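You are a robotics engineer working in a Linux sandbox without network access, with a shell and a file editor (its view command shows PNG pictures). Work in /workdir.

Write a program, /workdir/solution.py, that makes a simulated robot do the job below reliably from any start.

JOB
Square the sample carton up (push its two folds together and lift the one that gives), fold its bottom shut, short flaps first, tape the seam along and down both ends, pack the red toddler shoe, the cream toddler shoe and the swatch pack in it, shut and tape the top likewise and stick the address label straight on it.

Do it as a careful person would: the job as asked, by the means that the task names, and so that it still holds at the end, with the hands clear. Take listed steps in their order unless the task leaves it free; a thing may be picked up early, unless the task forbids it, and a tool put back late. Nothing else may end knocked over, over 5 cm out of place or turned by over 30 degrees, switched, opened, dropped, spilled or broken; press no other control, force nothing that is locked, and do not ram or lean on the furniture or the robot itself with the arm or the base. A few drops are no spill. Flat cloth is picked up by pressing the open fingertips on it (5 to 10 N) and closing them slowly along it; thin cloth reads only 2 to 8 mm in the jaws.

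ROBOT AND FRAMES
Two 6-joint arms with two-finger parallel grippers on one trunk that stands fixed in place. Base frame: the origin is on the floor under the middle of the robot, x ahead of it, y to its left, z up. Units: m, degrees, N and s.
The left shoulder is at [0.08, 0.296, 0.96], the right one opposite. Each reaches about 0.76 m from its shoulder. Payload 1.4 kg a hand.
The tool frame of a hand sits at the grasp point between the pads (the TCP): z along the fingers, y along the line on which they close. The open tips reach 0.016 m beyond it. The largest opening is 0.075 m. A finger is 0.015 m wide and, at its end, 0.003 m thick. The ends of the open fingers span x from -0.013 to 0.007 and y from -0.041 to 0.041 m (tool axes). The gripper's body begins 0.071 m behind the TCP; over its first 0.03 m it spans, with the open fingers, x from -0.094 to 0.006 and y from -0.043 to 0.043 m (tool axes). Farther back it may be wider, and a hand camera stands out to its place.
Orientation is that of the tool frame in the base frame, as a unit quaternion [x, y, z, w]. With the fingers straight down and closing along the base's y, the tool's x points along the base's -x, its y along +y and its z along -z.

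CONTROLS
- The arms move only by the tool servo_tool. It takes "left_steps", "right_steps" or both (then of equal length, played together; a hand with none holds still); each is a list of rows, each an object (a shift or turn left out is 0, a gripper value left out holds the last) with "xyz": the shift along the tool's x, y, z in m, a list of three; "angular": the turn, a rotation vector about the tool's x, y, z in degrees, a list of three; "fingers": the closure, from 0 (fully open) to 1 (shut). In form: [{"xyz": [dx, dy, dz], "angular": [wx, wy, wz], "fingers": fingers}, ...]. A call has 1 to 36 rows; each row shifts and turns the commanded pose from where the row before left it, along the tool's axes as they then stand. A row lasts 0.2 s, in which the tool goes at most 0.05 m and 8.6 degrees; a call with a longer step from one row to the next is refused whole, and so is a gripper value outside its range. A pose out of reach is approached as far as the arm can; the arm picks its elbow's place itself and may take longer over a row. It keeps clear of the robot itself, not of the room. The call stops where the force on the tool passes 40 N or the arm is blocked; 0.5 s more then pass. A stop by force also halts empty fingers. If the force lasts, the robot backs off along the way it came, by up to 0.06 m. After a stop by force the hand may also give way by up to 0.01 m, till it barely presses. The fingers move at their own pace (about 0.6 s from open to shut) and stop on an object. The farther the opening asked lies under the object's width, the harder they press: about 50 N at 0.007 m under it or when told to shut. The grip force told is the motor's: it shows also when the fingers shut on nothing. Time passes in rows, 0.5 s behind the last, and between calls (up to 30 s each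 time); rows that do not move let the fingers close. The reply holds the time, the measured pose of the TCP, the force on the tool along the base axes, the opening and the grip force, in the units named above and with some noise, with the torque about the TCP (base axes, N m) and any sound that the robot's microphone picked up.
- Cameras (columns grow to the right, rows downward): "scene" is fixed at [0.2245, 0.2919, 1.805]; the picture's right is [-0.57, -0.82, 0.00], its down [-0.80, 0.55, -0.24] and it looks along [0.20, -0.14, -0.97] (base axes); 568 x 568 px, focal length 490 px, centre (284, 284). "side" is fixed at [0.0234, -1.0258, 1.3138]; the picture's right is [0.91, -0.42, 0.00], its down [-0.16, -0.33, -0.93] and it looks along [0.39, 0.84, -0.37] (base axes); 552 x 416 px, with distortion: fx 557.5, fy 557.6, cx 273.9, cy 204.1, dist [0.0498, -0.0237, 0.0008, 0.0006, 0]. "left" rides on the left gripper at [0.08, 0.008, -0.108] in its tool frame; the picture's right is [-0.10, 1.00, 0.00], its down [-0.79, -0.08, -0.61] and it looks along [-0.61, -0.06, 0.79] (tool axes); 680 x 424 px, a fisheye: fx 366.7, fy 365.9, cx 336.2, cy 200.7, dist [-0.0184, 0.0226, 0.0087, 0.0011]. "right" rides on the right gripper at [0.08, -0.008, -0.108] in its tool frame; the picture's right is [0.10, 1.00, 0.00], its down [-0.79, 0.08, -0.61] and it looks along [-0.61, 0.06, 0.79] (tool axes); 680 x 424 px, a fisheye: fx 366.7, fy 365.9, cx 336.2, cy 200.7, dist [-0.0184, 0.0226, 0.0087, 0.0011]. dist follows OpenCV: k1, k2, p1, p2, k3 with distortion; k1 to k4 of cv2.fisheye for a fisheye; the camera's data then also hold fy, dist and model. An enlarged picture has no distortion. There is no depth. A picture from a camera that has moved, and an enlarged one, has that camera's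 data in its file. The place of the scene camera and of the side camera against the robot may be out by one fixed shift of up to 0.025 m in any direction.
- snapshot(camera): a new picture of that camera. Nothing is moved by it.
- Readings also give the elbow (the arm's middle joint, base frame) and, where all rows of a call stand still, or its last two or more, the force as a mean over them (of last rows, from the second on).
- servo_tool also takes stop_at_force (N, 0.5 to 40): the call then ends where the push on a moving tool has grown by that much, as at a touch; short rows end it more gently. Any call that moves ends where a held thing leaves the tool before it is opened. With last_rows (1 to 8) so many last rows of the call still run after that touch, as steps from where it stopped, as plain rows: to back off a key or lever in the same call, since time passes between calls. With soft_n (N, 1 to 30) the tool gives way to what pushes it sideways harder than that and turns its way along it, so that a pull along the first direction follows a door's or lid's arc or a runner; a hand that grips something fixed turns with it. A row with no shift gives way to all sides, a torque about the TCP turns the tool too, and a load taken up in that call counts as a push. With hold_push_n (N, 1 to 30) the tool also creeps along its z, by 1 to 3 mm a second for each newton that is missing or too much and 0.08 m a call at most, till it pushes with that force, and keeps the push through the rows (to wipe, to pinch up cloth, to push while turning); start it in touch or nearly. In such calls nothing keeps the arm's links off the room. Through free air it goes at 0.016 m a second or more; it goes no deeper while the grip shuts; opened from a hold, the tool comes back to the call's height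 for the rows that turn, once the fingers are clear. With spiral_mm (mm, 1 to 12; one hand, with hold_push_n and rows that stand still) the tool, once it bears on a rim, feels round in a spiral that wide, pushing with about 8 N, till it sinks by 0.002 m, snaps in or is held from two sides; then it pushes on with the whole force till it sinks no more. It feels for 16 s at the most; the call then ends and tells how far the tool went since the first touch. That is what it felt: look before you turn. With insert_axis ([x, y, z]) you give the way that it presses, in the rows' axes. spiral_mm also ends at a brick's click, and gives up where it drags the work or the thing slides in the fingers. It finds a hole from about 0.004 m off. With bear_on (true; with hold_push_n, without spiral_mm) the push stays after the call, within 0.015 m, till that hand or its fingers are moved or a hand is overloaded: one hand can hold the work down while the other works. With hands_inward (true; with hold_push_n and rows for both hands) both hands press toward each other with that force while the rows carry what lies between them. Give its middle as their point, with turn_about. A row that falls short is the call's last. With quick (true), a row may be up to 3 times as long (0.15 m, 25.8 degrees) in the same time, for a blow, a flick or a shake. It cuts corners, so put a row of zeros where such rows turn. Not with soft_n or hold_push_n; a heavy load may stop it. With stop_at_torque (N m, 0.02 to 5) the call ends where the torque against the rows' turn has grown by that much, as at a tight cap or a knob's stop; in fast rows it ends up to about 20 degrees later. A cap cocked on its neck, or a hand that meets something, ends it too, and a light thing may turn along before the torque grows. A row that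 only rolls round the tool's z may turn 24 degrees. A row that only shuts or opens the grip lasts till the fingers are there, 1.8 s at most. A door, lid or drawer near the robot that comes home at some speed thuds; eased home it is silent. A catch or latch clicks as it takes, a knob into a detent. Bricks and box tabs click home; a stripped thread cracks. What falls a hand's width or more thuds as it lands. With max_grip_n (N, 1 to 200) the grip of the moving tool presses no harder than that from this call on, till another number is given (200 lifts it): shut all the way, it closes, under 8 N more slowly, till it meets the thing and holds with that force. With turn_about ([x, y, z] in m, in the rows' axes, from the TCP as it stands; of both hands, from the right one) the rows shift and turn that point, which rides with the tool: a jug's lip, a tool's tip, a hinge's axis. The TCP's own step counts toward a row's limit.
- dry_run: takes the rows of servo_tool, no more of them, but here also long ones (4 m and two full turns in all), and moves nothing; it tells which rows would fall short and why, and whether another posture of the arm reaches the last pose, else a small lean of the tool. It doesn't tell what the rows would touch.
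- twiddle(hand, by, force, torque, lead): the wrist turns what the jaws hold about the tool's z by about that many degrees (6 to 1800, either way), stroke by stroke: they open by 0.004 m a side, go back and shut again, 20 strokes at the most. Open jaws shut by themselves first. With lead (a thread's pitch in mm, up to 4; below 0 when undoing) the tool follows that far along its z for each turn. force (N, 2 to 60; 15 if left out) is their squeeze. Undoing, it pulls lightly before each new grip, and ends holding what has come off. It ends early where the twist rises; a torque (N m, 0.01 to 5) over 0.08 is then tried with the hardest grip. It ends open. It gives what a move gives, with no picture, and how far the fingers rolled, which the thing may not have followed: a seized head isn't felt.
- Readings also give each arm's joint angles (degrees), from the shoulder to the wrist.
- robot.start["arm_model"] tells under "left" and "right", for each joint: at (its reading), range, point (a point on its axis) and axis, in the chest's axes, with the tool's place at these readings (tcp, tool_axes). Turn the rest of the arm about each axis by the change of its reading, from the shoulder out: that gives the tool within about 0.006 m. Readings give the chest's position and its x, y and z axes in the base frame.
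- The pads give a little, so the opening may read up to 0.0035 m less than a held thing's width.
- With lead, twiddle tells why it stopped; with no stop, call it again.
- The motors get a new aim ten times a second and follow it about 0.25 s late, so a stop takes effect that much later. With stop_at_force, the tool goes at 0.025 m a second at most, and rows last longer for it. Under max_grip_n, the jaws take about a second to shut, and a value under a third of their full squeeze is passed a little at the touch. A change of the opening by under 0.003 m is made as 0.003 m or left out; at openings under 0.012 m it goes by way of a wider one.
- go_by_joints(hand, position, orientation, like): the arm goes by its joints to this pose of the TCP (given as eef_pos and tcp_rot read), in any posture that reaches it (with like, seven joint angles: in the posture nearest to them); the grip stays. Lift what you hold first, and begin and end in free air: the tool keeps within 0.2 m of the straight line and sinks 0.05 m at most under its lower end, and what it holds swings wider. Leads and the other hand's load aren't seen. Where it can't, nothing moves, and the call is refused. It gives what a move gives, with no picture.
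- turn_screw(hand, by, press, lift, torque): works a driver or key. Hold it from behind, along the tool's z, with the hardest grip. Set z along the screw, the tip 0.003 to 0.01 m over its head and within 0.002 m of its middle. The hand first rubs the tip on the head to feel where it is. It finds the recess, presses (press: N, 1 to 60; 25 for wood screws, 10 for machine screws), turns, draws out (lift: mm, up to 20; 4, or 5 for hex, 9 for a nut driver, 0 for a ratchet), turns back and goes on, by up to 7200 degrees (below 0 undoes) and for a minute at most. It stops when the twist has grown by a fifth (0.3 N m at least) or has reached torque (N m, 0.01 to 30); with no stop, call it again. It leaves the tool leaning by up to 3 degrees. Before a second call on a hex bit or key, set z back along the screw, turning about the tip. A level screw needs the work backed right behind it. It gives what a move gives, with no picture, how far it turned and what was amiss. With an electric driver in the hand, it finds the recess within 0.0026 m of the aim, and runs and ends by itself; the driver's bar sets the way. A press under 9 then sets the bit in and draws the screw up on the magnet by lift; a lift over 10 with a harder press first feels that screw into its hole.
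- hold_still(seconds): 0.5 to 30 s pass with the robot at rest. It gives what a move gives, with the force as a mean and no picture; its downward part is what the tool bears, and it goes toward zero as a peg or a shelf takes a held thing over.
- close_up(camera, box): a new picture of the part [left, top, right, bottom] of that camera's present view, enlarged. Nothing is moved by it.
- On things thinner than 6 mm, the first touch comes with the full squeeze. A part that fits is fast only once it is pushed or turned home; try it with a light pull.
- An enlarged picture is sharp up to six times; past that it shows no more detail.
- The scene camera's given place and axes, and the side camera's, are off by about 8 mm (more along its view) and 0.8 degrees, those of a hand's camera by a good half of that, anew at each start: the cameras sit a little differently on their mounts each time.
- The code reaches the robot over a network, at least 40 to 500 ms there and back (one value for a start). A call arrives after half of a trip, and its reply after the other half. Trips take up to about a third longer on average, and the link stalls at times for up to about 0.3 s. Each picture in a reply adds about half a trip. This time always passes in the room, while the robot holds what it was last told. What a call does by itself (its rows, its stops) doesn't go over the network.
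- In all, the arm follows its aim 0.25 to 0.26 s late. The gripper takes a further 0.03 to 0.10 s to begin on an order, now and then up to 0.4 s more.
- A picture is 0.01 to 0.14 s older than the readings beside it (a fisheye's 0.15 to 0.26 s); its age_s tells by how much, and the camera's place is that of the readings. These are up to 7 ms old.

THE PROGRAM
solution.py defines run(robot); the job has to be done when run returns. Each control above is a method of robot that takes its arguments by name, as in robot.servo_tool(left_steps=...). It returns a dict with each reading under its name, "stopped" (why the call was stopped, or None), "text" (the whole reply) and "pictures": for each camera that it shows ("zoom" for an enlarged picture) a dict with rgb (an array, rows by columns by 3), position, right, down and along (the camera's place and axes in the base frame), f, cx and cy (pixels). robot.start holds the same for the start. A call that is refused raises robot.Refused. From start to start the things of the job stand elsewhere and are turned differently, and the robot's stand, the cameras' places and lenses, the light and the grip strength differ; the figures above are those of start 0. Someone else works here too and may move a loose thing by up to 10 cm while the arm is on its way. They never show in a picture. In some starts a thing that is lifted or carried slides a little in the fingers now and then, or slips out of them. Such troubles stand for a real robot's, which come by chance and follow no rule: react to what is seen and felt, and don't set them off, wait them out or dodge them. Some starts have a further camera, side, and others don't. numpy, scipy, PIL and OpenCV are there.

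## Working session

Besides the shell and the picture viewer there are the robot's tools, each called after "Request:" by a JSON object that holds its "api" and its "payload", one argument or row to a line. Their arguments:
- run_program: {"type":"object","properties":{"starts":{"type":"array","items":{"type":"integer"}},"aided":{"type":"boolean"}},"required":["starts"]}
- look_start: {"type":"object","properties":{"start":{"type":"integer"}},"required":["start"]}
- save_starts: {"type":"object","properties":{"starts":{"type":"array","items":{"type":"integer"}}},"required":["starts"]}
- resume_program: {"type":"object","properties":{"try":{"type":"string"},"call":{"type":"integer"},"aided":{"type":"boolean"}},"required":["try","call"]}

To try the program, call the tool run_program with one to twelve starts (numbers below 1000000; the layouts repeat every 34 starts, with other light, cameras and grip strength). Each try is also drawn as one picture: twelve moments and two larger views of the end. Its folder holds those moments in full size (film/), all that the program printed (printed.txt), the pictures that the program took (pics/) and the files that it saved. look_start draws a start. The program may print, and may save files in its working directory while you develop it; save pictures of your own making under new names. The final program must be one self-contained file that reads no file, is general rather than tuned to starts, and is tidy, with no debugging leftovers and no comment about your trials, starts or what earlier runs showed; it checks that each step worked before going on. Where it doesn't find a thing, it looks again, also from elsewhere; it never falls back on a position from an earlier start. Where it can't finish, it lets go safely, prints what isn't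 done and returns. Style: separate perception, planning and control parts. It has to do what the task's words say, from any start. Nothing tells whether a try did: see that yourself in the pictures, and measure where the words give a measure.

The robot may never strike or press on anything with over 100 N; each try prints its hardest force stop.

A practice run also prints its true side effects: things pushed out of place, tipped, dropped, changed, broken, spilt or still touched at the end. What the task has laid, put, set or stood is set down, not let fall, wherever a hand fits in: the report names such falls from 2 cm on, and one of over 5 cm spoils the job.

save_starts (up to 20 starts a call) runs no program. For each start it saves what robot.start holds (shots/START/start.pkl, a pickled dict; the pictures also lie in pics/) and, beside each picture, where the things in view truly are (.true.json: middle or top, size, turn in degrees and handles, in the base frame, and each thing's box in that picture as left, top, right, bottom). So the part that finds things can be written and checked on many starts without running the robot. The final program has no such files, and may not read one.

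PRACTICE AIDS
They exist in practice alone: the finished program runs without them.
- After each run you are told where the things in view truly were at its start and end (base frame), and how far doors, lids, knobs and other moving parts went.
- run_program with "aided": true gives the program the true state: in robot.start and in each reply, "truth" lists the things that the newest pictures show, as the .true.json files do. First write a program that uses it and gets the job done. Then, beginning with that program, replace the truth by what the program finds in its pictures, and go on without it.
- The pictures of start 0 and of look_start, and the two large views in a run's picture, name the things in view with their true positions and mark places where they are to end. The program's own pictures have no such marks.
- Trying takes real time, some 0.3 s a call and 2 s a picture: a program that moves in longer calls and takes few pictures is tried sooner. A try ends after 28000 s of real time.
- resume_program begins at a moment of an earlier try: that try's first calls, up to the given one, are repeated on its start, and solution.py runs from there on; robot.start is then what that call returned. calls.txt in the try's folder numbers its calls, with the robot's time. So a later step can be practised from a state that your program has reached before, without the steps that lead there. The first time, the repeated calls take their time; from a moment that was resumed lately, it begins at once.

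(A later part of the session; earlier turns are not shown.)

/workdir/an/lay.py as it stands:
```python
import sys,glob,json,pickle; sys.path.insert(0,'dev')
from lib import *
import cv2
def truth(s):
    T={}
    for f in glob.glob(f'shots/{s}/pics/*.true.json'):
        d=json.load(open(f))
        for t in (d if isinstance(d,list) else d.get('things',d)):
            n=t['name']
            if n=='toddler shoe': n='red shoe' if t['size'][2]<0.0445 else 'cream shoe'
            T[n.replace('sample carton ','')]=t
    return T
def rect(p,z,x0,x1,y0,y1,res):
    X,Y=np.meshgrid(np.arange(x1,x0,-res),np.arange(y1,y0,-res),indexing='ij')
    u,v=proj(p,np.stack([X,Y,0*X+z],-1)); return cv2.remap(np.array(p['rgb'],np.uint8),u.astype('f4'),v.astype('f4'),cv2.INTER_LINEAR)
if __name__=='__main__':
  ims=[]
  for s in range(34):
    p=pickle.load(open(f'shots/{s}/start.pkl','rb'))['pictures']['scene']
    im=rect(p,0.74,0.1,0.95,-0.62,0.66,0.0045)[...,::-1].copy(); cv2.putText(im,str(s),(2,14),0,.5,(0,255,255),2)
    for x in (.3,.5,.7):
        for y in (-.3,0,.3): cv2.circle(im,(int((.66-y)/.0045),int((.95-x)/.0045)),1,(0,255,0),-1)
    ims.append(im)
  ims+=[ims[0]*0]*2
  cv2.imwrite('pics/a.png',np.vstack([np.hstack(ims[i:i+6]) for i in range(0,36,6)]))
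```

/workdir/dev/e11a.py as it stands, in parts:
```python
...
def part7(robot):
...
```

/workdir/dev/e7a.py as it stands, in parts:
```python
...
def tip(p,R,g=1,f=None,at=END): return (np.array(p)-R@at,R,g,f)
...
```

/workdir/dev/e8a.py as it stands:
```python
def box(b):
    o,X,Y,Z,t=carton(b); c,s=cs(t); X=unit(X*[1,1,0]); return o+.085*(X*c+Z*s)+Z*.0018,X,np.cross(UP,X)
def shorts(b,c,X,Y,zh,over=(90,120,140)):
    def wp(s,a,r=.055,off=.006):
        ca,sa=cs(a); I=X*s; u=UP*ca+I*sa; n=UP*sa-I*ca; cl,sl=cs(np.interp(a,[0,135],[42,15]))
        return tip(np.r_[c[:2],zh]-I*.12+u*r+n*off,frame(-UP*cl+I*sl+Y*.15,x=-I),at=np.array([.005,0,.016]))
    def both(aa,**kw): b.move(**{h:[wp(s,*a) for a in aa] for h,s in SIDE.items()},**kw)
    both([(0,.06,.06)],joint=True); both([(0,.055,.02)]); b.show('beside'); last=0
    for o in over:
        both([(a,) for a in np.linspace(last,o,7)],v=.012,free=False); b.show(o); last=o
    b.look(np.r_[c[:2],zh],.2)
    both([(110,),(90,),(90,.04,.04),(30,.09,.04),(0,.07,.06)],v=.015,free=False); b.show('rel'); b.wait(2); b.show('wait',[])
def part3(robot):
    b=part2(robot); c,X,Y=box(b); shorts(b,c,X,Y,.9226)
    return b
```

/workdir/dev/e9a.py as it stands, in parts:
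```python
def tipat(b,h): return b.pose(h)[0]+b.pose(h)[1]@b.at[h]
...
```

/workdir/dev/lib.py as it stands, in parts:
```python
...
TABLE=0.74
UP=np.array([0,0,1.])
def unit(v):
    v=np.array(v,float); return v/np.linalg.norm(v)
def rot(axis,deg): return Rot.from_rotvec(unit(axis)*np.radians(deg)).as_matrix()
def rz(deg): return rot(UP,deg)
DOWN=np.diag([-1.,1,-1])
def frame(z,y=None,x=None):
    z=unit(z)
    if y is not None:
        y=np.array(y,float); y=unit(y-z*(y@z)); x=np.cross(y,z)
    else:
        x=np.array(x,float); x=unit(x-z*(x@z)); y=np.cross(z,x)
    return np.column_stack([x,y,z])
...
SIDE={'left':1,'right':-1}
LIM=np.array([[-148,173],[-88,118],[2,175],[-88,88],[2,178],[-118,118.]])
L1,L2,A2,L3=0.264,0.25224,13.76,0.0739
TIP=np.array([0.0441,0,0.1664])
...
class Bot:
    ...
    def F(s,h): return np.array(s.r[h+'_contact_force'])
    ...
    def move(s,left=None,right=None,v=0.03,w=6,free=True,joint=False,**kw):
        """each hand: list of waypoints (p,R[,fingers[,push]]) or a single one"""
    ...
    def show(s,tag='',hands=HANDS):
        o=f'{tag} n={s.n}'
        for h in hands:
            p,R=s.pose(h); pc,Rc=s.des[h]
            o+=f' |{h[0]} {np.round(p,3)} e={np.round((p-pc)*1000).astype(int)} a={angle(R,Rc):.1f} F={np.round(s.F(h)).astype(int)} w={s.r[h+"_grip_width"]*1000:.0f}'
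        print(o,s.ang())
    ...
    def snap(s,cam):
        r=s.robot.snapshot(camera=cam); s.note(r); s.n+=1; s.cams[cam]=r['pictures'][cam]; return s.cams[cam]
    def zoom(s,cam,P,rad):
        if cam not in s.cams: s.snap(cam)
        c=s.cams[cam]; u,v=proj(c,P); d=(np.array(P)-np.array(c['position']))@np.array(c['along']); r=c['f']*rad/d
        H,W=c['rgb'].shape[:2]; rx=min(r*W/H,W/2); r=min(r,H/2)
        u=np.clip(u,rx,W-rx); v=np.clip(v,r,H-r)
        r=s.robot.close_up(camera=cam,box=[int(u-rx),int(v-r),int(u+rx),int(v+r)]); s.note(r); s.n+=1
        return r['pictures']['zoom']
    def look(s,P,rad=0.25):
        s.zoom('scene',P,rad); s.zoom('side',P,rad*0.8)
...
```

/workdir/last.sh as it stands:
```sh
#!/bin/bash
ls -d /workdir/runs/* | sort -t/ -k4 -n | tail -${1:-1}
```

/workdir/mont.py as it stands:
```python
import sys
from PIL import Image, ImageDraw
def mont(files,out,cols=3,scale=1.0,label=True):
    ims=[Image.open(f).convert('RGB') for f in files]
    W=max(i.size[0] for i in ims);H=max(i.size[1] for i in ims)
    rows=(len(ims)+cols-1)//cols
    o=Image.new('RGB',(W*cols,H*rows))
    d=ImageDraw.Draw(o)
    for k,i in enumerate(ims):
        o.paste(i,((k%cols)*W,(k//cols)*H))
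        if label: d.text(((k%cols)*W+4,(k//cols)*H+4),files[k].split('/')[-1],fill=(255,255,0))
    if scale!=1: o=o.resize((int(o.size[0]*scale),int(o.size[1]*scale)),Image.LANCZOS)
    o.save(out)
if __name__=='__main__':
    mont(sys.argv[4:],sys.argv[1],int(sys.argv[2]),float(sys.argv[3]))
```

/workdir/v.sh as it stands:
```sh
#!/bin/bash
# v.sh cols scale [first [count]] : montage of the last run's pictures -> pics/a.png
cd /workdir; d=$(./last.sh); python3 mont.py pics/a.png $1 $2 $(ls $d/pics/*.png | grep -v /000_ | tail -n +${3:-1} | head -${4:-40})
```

View /workdir/pics/a.png

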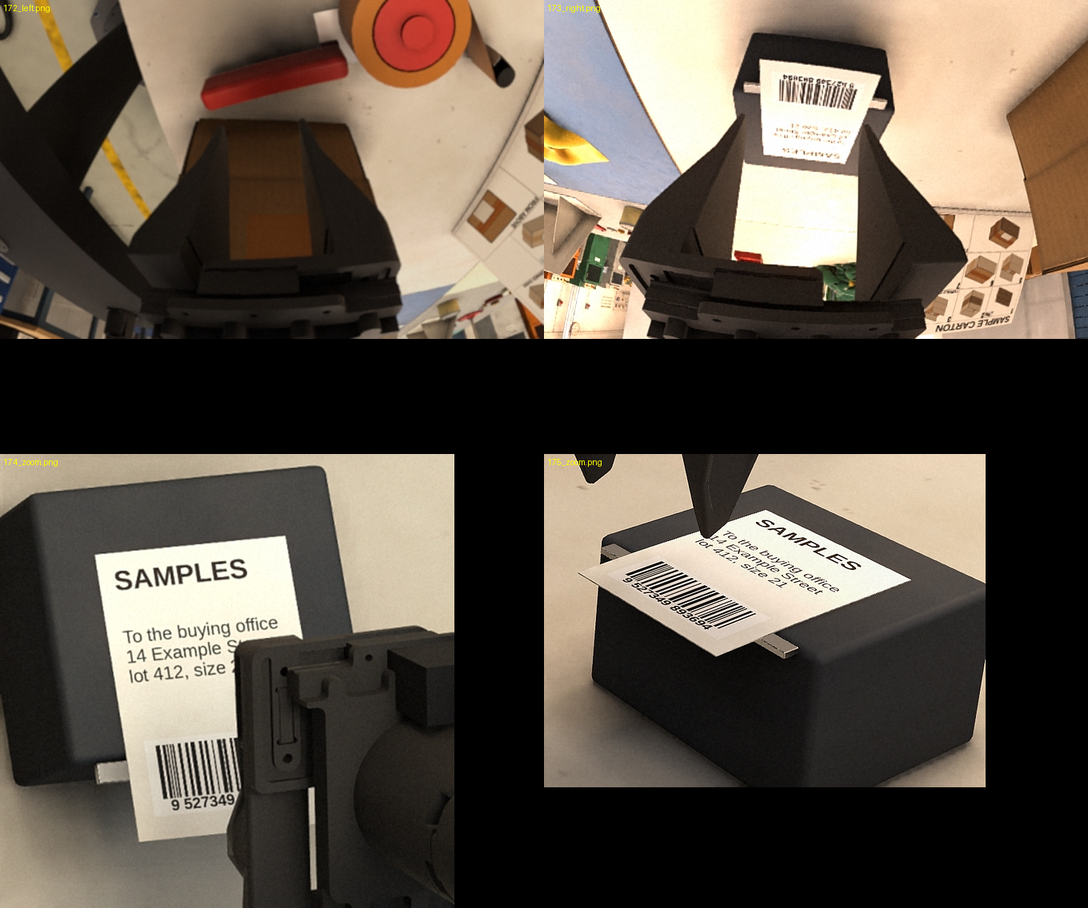

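```bash
cd /workdir
cat > dev/pl.py <<'E'
def vik(s,P,R):
    w=P-R@TIP-np.array([0.06,0.3*s,0.96]); head=np.arctan2(w[...,1],w[...,0]); c,sn=np.cos(head),np.sin(head)
    def un(v): return np.stack([c*v[...,0]+sn*v[...,1],-sn*v[...,0]+c*v[...,1],v[...,2]+0*c],-1)
    z=un(R[...,:,2]); x=un(R[...,:,0])
    side=np.arcsin(np.clip(-z[...,1],-1,1)); pitch=np.arctan2(z[...,0],z[...,2]); pitch=np.where(pitch<-np.pi/4,pitch+2*np.pi,pitch)
    x0=np.stack([np.cos(pitch),0*pitch,-np.sin(pitch)],-1); y0=np.cross(z,x0); roll=np.arctan2((x*y0).sum(-1),(x*x0).sum(-1))
    r=np.hypot(w[...,0],w[...,1])-.02-L3*np.sin(pitch); v=w[...,2]-L3*np.cos(pitch); cc=(r*r+v*v-L1*L1-L2*L2)/(2*L1*L2)
    b=np.arccos(np.clip(cc,-1,1)); q2=np.degrees(np.arctan2(r,v)-np.arctan2(L2*np.sin(b),L1+L2*np.cos(b))); q3=np.degrees(b)+A2
    q=np.stack([-s*np.degrees(head),q2,q3,np.degrees(pitch)-q2-q3,90-s*np.degrees(side),-s*np.degrees(roll)],-1)
    m=np.minimum(q-LIM[:,0],LIM[:,1]-q); m[...,2]=np.minimum(m[...,2],(L1+L2-.003-np.hypot(r,v))*800)
    j4=np.stack([.06+(r+.02)*c,.3*s+(r+.02)*sn,.96+v],-1)
    return q,m.min(-1),j4
def spheres(o):
    f=[(0,.004,-.02,.007),(-.002,.008,-.05,.01),(-.035,.005,-.02,.007),(-.06,.008,-.048,.01)]
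    S=[(x,sg*(o/2+y),z,r) for x,y,z,r in f for sg in (1,-1)]+[(x,y,-.087,.017) for x in (-.08,-.044,-.008) for y in (-.03,.03)]
    return np.array(S+[(-.044,0,-.13,.033),(-.044,0,-.17,.04),(.04,0,-.122,.012),(.092,0,-.124,.024)])
def gap(P,box):
    c,R,h=box; d=np.abs((P-c)@R)-h
    return np.linalg.norm(d.clip(0),axis=-1)+d.max(-1).clip(None,0)
def rate(h,P,R,boxes,o=0):
    q,m,j4=vik(SIDE[h],P,R); S=spheres(o); pts=P[...,None,:]+np.einsum('...ij,kj->...ki',R,S[:,:3])
    pts=np.concatenate([pts,j4[...,None,:]],-2); r=np.r_[S[:,3],.045]
    cl=pts[...,2]-TABLE
    for bx in boxes: cl=np.minimum(cl,gap(pts,bx))
    return m,(cl-r).min(-1)
SLAB=(np.array([-.03,0,.8]),np.eye(3),np.array([.15,.42,.1]))
def pinch_rot(out,beta,alpha,flip):
    d=rz(beta)@-out; z=d*math.cos(math.radians(alpha))-UP*math.sin(math.radians(alpha))
    return frame(z,y=UP*flip)
E
cat > /tmp/a.py <<'E'
import sys; sys.path.insert(0,'an')
from lay import *
exec(open('dev/pl.py').read())
for s in (5,0,10,8,13,19,20,21,22,28,31):
    T=truth(s); L=T['address label']; F=T['label feeder']; out=rz(L['yaw'])@[0,-1,0]
    g=np.array(L['centre'])+out*.043; boxes=[(np.array(F['centre']),rz(F['yaw']),np.array(F['size'])/2),SLAB]; line=''
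    for beta in (-90,-60,-30,0,30,60,90):
        line+=' |%d:'%beta
        for flip in (1,-1):
            al=np.arange(0,70,5); R=np.array([pinch_rot(out,beta,a,flip) for a in al]); gg=g+np.cross(UP,out)*np.sign(beta)*.024
            m,c=rate('right',gg-R@[0,0,.012],R,boxes,.03); ok=(m>5)&(c>.003); line+=' %2s'%(al[ok][0] if ok.any() else '-')
    print('%2d'%s,g[:2].round(2),'%4d'%L['yaw'],line)
E
python3 /tmp/a.py; tail -7 runs/032_start5/calls.txt
```

```text
 5 [ 0.4  -0.43]  -91  |-90:  - 50 |-60:  - 10 |-30: 30 25 |0: 20 30 |30:  5  - |60: 25  - |90: 55  -
 0 [ 0.46 -0.32]  -84  |-90:  - 50 |-60:  -  5 |-30: 25 15 |0: 25 25 |30: 10  - |60: 10  - |90: 55  -
10 [ 0.24 -0.44]  -93  |-90:  0 50 |-60:  - 60 |-30: 60 60 |0: 45  - |30: 55  - |60: 25 20 |90: 50 40
 8 [ 0.3  -0.35]  -91  |-90:  - 50 |-60:  0  5 |-30: 60 35 |0: 55 60 |30: 25  - |60: 10  5 |90: 50 25
13 [ 0.49 -0.32] -114  |-90:  -  - |-60:  - 30 |-30:  5  5 |0: 25 15 |30: 20 25 |60: 10  - |90: 50  -
19 [ 0.35 -0.42]  -66  |-90:  - 50 |-60: 50 30 |-30: 35 50 |0:  5  - |30: 15  - |60: 45  - |90: 60 55
20 [ 0.3 -0.4] -115  |-90:  - 50 |-60:  0 10 |-30:  - 10 |0: 55 55 |30: 25  - |60: 35  0 |90: 50  -
21 [ 0.5  -0.27] -110  |-90:  -  - |-60:  - 40 |-30:  5  5 |0: 20 15 |30: 20 25 |60: 10 15 |90: 50  -
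22 [ 0.38 -0.43] -122  |-90:  - 50 |-60:  - 10 |-30:  - 10 |0: 35 25 |30: 25 35 |60: 10  - |90: 50  -
28 [ 0.31 -0.33]  -72  |-90:  0 50 |-60:  - 20 |-30: 60 55 |0: 35 60 |30:  5  0 |60: 20 15 |90: 50 35
31 [ 0.45 -0.46]  -73  |-90:  - 50 |-60: 25 15 |-30: 25 25 |0: 10 15 |30: 10  - |60: 65  - |90:  -  -
125 274.8 s servo_tool
126 277.4 s servo_tool
127 284.7 s servo_tool
128 284.9 s snapshot
129 285.1 s snapshot
130 285.4 s close_up
131 285.6 s close_up
```

```bash
cd /workdir; cat >> dev/e11a.py <<'E'
def part8(robot):
    b=part7(robot); c,X,Y=box(b); b.at['right']=np.zeros(3)
    b.move(left=(np.array([.42,.16,.90]),frame([0,-.1,-1],x=[0,1,0])),right=[(b.des['right'][0]+X*.12,None),([.37,-.43,.88],rot([0,1,0],-20)@DOWN)],joint=True)
    b.snap('left'); b.snap('right'); b.look([.44,-.43,.8],.09)
    return b
E
cat > dev/x.py <<'E'
def run(robot):
    b=part8(robot); c,X,Y=b.box; L=b.T['address label']; out=rz(L['yaw'])@[0,-1,0]; g=np.array(L['centre'])+out*.043
    at=b.at['right']=np.array([-.003,0,.012]); R=pinch_rot(out,30,15,1)
    def go(tag,*w,look=0,**kw):
        b.move(right=[tip(*x,at=at) for x in w],**kw); b.show(tag,['right'])
        if look: b.zoom('side',tipat(b,'right'),look)
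        L=b.T['address label']; print('      ','address label' in b.fresh,L['centre'],L['yaw'],L['tilt'],L['foot_top_z'])
    b.move(left=(np.array([.36,.25,.95]),DOWN),joint=True)
    go('pre',(g+out*.05+UP*.12,R,.6),joint=True); go('near',(g+out*.04,R,.6)); go('in',(g,R,.6),v=.008,look=.1)
    go('shut',(g,R,.8),(g,R,.9),(g,R,1),(g,R,1),look=.1,free=False)
    go('up',(g+UP*.015+out*.01,R),v=.005,look=.1,free=False)
    go('up',(g+UP*.04+out*.03,R),v=.005,look=.1,free=False)
    go('up',(g+UP*.17+out*.03,R),v=.015,look=.12)
    R2=rz(60)@R; p=np.array([.37,-.14,.932])
    go('over',(p+UP*.05,R2),look=.12)
    go('down',(p+UP*.003,R2),(p+UP*.003,R2,1,-UP*3),v=.005,free=False,look=.1)
    go('open',(p+UP*.008,R2,.85,UP*0),(p+UP*.008,R2,.85),free=False,look=.1)
    go('out',(p+UP*.008-unit(R2[:,2]*[1,1,0])*.05,R2,.85),v=.005,free=False,look=.1)
    go('off',(p+UP*.05-unit(R2[:,2]*[1,1,0])*.1,R2,.85)); b.zoom('scene',c,.15)
E
RES="runs/032_start5 131" ./b.sh dev/pl.py dev/e7a.py dev/e8a.py dev/e9a.py dev/e10a.py dev/e11a.py dev/x.py; python3 an/fake.py 2>&1 | grep -A1 -E '!|Error|line|sim|^left|^right' | cut -c1-170
```

```text
   ! limit right [ 0.  0.  0. 16.  0.  0.]
off n=153 |r [ 0.392 -0.265  0.946] e=[ 27 -13 -39] a=16.1 F=[ 3 -1  0] w=57 W88 B[101 ? 90 90] T[0 ? 1 ?]
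--
sim time 34.50000000000006
```

Request:
{"api": "resume_program", "payload": {
  "try": "runs/032_start5",
  "call": 131,
  "aided": true
}}

```text
start 5: the program ran to its end; ended at 324 s after 23 calls; force stops 0; side effects: parcel label is still touched; picture: runs/033_start5/film.png
truly, at the start (base frame, m): sample carton middle [0.483, -0.041, 0.742], turned -91.0 degrees; toddler shoe middle [0.395, 0.424, 0.762], turned 2.0 degrees; sample carton inside top [0.439, -0.04, 0.828], turned -91.0 degrees; toddler shoe middle [0.384, 0.321, 0.763], turned 11.0 degrees; swatch pack middle [0.578, 0.352, 0.752], turned 60.0 degrees; address label middle [0.439, -0.43, 0.815], turned -91.0 degrees; label feeder middle [0.465, -0.43, 0.777], turned -91.0 degrees; red tape gun middle [0.502, 0.148, 0.769], turned 9.0 degrees; sample carton left bottom flap middle [0.394, -0.003, 0.749], turned to 0.0 degrees (shut 90.0, open 0.0); sample carton right bottom flap middle [0.388, -0.243, 0.745], turned to -0.0 degrees (shut 90.0, open 0.0); sample carton back bottom flap middle [0.385, -0.208, 0.752], turned to 0.0 degrees (shut 90.0, open 0.0); sample carton front bottom flap middle [0.389, -0.038, 0.742], turned to 0.0 degrees (shut 90.0, open 0.0); sample carton left wall middle [0.484, -0.006, 0.749], turned to 2.0 degrees (shut 90.0, open 0.0); sample carton right wall middle [0.478, -0.246, 0.745], turned to 2.0 degrees (shut 90.0, open 0.0); sample carton back wall middle [0.479, -0.211, 0.752], turned to 178.0 degrees (shut 90.0, open 0.0); sample carton left top flap middle [0.574, -0.008, 0.749], turned to 0.0 degrees (shut 90.0, open 0.0)
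truly, at the end (base frame, m): sample carton middle [0.316, -0.05, 0.876], turned -97.0 degrees; toddler shoe middle [0.395, 0.424, 0.762], turned 2.0 degrees; sample carton inside top [0.402, -0.061, 0.921], turned -97.0 degrees; toddler shoe middle [0.384, 0.321, 0.763], turned 11.0 degrees; swatch pack middle [0.578, 0.352, 0.752], turned 60.0 degrees; address label middle [0.413, -0.21, 0.939], turned -28.0 degrees; sample carton right wall middle [0.387, -0.185, 0.876], turned to 87.8 degrees (shut 90.0, open 0.0); sample carton right bottom flap middle [0.393, -0.143, 0.918], turned to 97.3 degrees (shut 90.0, open 0.0); sample carton right top flap middle [0.386, -0.185, 0.787], turned to -0.0 degrees (shut 90.0, open 0.0); sample carton back bottom flap middle [0.445, -0.073, 0.927], turned to 90.4 degrees (shut 90.0, open 0.0); sample carton front bottom flap middle [0.359, -0.056, 0.927], turned to 90.4 degrees (shut 90.0, open 0.0); sample carton left wall middle [0.417, 0.057, 0.876], turned to 87.8 degrees (shut 90.0, open 0.0); sample carton back wall middle [0.488, -0.078, 0.876], turned to 92.2 degrees (shut 90.0, open 0.0); sample carton left bottom flap middle [0.41, 0.015, 0.915], turned to 100.7 degrees (shut 90.0, open 0.0); label feeder middle [0.465, -0.43, 0.777], turned -91.0 degrees; sample carton left top flap middle [0.417, 0.057, 0.787], turned to -0.0 degrees (shut 90.0, open 0.0)
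truly, parts that move: sample carton left bottom flap turns from 90 (shut) to 0 (open) degrees: 0 at the start, 0 to 100.7 on the way, 100.7 at the end; sample carton right bottom flap turns from 90 (shut) to 0 (open) degrees: -0 at the start, -0 to 97.3 on the way, 97.3 at the end; sample carton back bottom flap turns from 90 (shut) to 0 (open) degrees: 0 at the start, 0 to 90.5 on the way, 90.4 at the end; sample carton front bottom flap turns from 90 (shut) to 0 (open) degrees: 0 at the start, 0 to 90.5 on the way, 90.4 at the end; sample carton left wall turns from 90 (shut) to 0 (open) degrees: 2 at the start, 2 to 87.8 on the way, 87.8 at the end; sample carton right wall turns from 90 (shut) to 0 (open) degrees: 2 at the start, 2 to 87.8 on the way, 87.8 at the end; sample carton back wall turns from 90 (shut) to 0 (open) degrees: 178 at the start, 92.2 to 178 on the way, 92.2 at the end; sample carton left top flap turns from 90 (shut) to 0 (open) degrees: 0 at the start, 0 to 0 on the way, -0 at the end
==== live from call 131
pre n=133 |r [ 0.335 -0.433  0.936] e=[ 1 -1 -2] a=1.3 F=[-1  0  2] w=30 W88 B[101 97 90 90] T[0 0 ? ?]
       True [0.439, -0.43, 0.815] -91.0 0 [0.814, 0.816]
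near n=134 |r [ 0.346 -0.431  0.821] e=[2 1 3] a=0.4 F=[0 0 2] w=30 W88 B[101 97 90 90] T[0 0 ? ?]
       True [0.439, -0.43, 0.815] -91.0 0 [0.814, 0.816]
in n=135 |r [ 0.386 -0.431  0.82 ] e=[1 1 2] a=0.5 F=[-1  2  2] w=30 W88 B[101 97 90 90] T[0 0 ? ?]
       True [0.439, -0.43, 0.815] -91.0 0 [0.814, 0.816]
shut n=137 |r [ 0.388 -0.433  0.824] e=[ 4 -1  6] a=1.6 F=[1 1 4] w=0 W88 B[101 97 90 90] T[0 0 ? ?]
       True [0.44, -0.429, 0.822] -89.0 8 [0.815, 0.83]
up n=139 |r [ 0.371 -0.425  0.832] e=[-3  7 -1] a=1.6 F=[ 0 -1 -2] w=0 W88 B[101 97 90 90] T[0 0 ? ?]
       True [0.423, -0.419, 0.825] -88.0 10 [0.815, 0.836]
up n=141 |r [ 0.352 -0.426  0.854] e=[-2  5 -4] a=1.3 F=[ 2 -1 -3] w=0 W88 B[101 97 90 90] T[0 0 ? ?]
       True [0.402, -0.422, 0.836] -88.0 21 [0.815, 0.857]
up n=143 |r [ 0.355 -0.431  0.985] e=[ 1  1 -3] a=0.2 F=[ 2  0 -2] w=0 W88 B[101 97 90 90] T[0 0 ? ?]
       True [0.4, -0.429, 0.959] -89.0 31 [0.928, 0.989]
over n=145 |r [ 0.364 -0.149  0.988] e=[-3  2  3] a=0.7 F=[-3  1  0] w=0 W88 B[101 97 90 90] T[? 0 1 1]
       True [0.38, -0.1, 0.958] -27.0 30 [0.928, 0.988]
down n=147 |r [ 0.365 -0.149  0.943] e=[-1  3  5] a=1.7 F=[-1 -1  5] w=0 W88 B[101 97 90 90] T[0 0 1 ?]
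       True [0.382, -0.093, 0.937] -28.0 10 [0.928, 0.945]
open n=149 |r [ 0.365 -0.148  0.948] e=[-2  3  4] a=1.6 F=[ 0  0 -1] w=11 W88 B[101 97 90 90] T[0 0 1 ?]
       True [0.382, -0.094, 0.935] -28.0 8 [0.928, 0.942]
out n=151 |r [ 0.366 -0.202  0.945] e=[ 0 -1  2] a=0.3 F=[-3  2  0] w=11 W88 B[101 97 90 90] T[0 0 1 ?]
       True [0.38, -0.148, 0.933] -28.0 9 [0.928, 0.938]
   ! limit right [ 0.  0.  0. 16.  0.  0.]
off n=153 |r [ 0.396 -0.262  0.952] e=[ 31 -11 -33] a=16.3 F=[-2  2  0] w=11 W88 B[101 97 90 90] T[0 0 ? ?]
       True [0.414, -0.21, 0.939] -28.0 25 [0.922, 0.957]
```

```bash
cd /workdir; ./v.sh 4 0.62 2 9; cp $(ls $(./last.sh)/pics/*.png | tail -1) pics/b.png
```

```text
(no output)
```

View /workdir/pics/a.png

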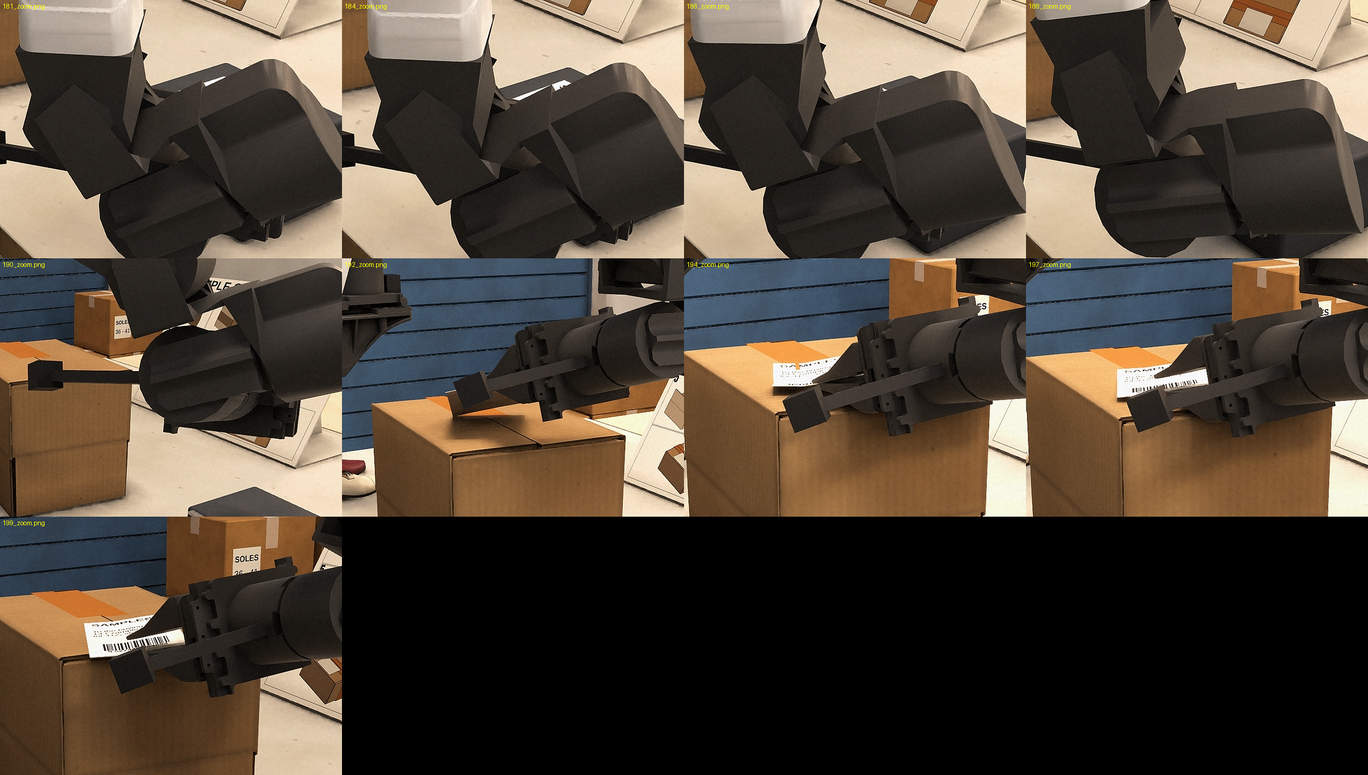

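```bash
cd /workdir; ls; ls dev an runs
```

```text
__pycache__
an
b.sh
dev
last.sh
mont.py
pics
plot.py
runs
shots
solution.py
start0
v.sh
an:
fake.py
lay.py
s1.py
s2.py
s3.py
s4.py
s5.py
s6.py

dev:
e1.py
e10a.py
e11a.py
e2.py
e3.py
e4.py
e5.py
e6.py
e6a.py
e7.py
e7a.py
e8.py
e8a.py
e9a.py
lib.py
pl.py
rec.py
x.py

runs:
003_start4
004_start4
005_start5
006_start5
007_start12
007_start5
007_start8
008_start5
009_start5
010_start5
011_start5
012_start5
013_start5
014_start5
015_start5
016_start5
017_start5
018_start39
018_start5
018_start73
019_start5
020_start5
021_start5
022_start5
023_start5
024_start5
025_start5
026_start5
027_start5
028_start5
029_start5
030_start5
031_start5
032_start5
033_start5
```

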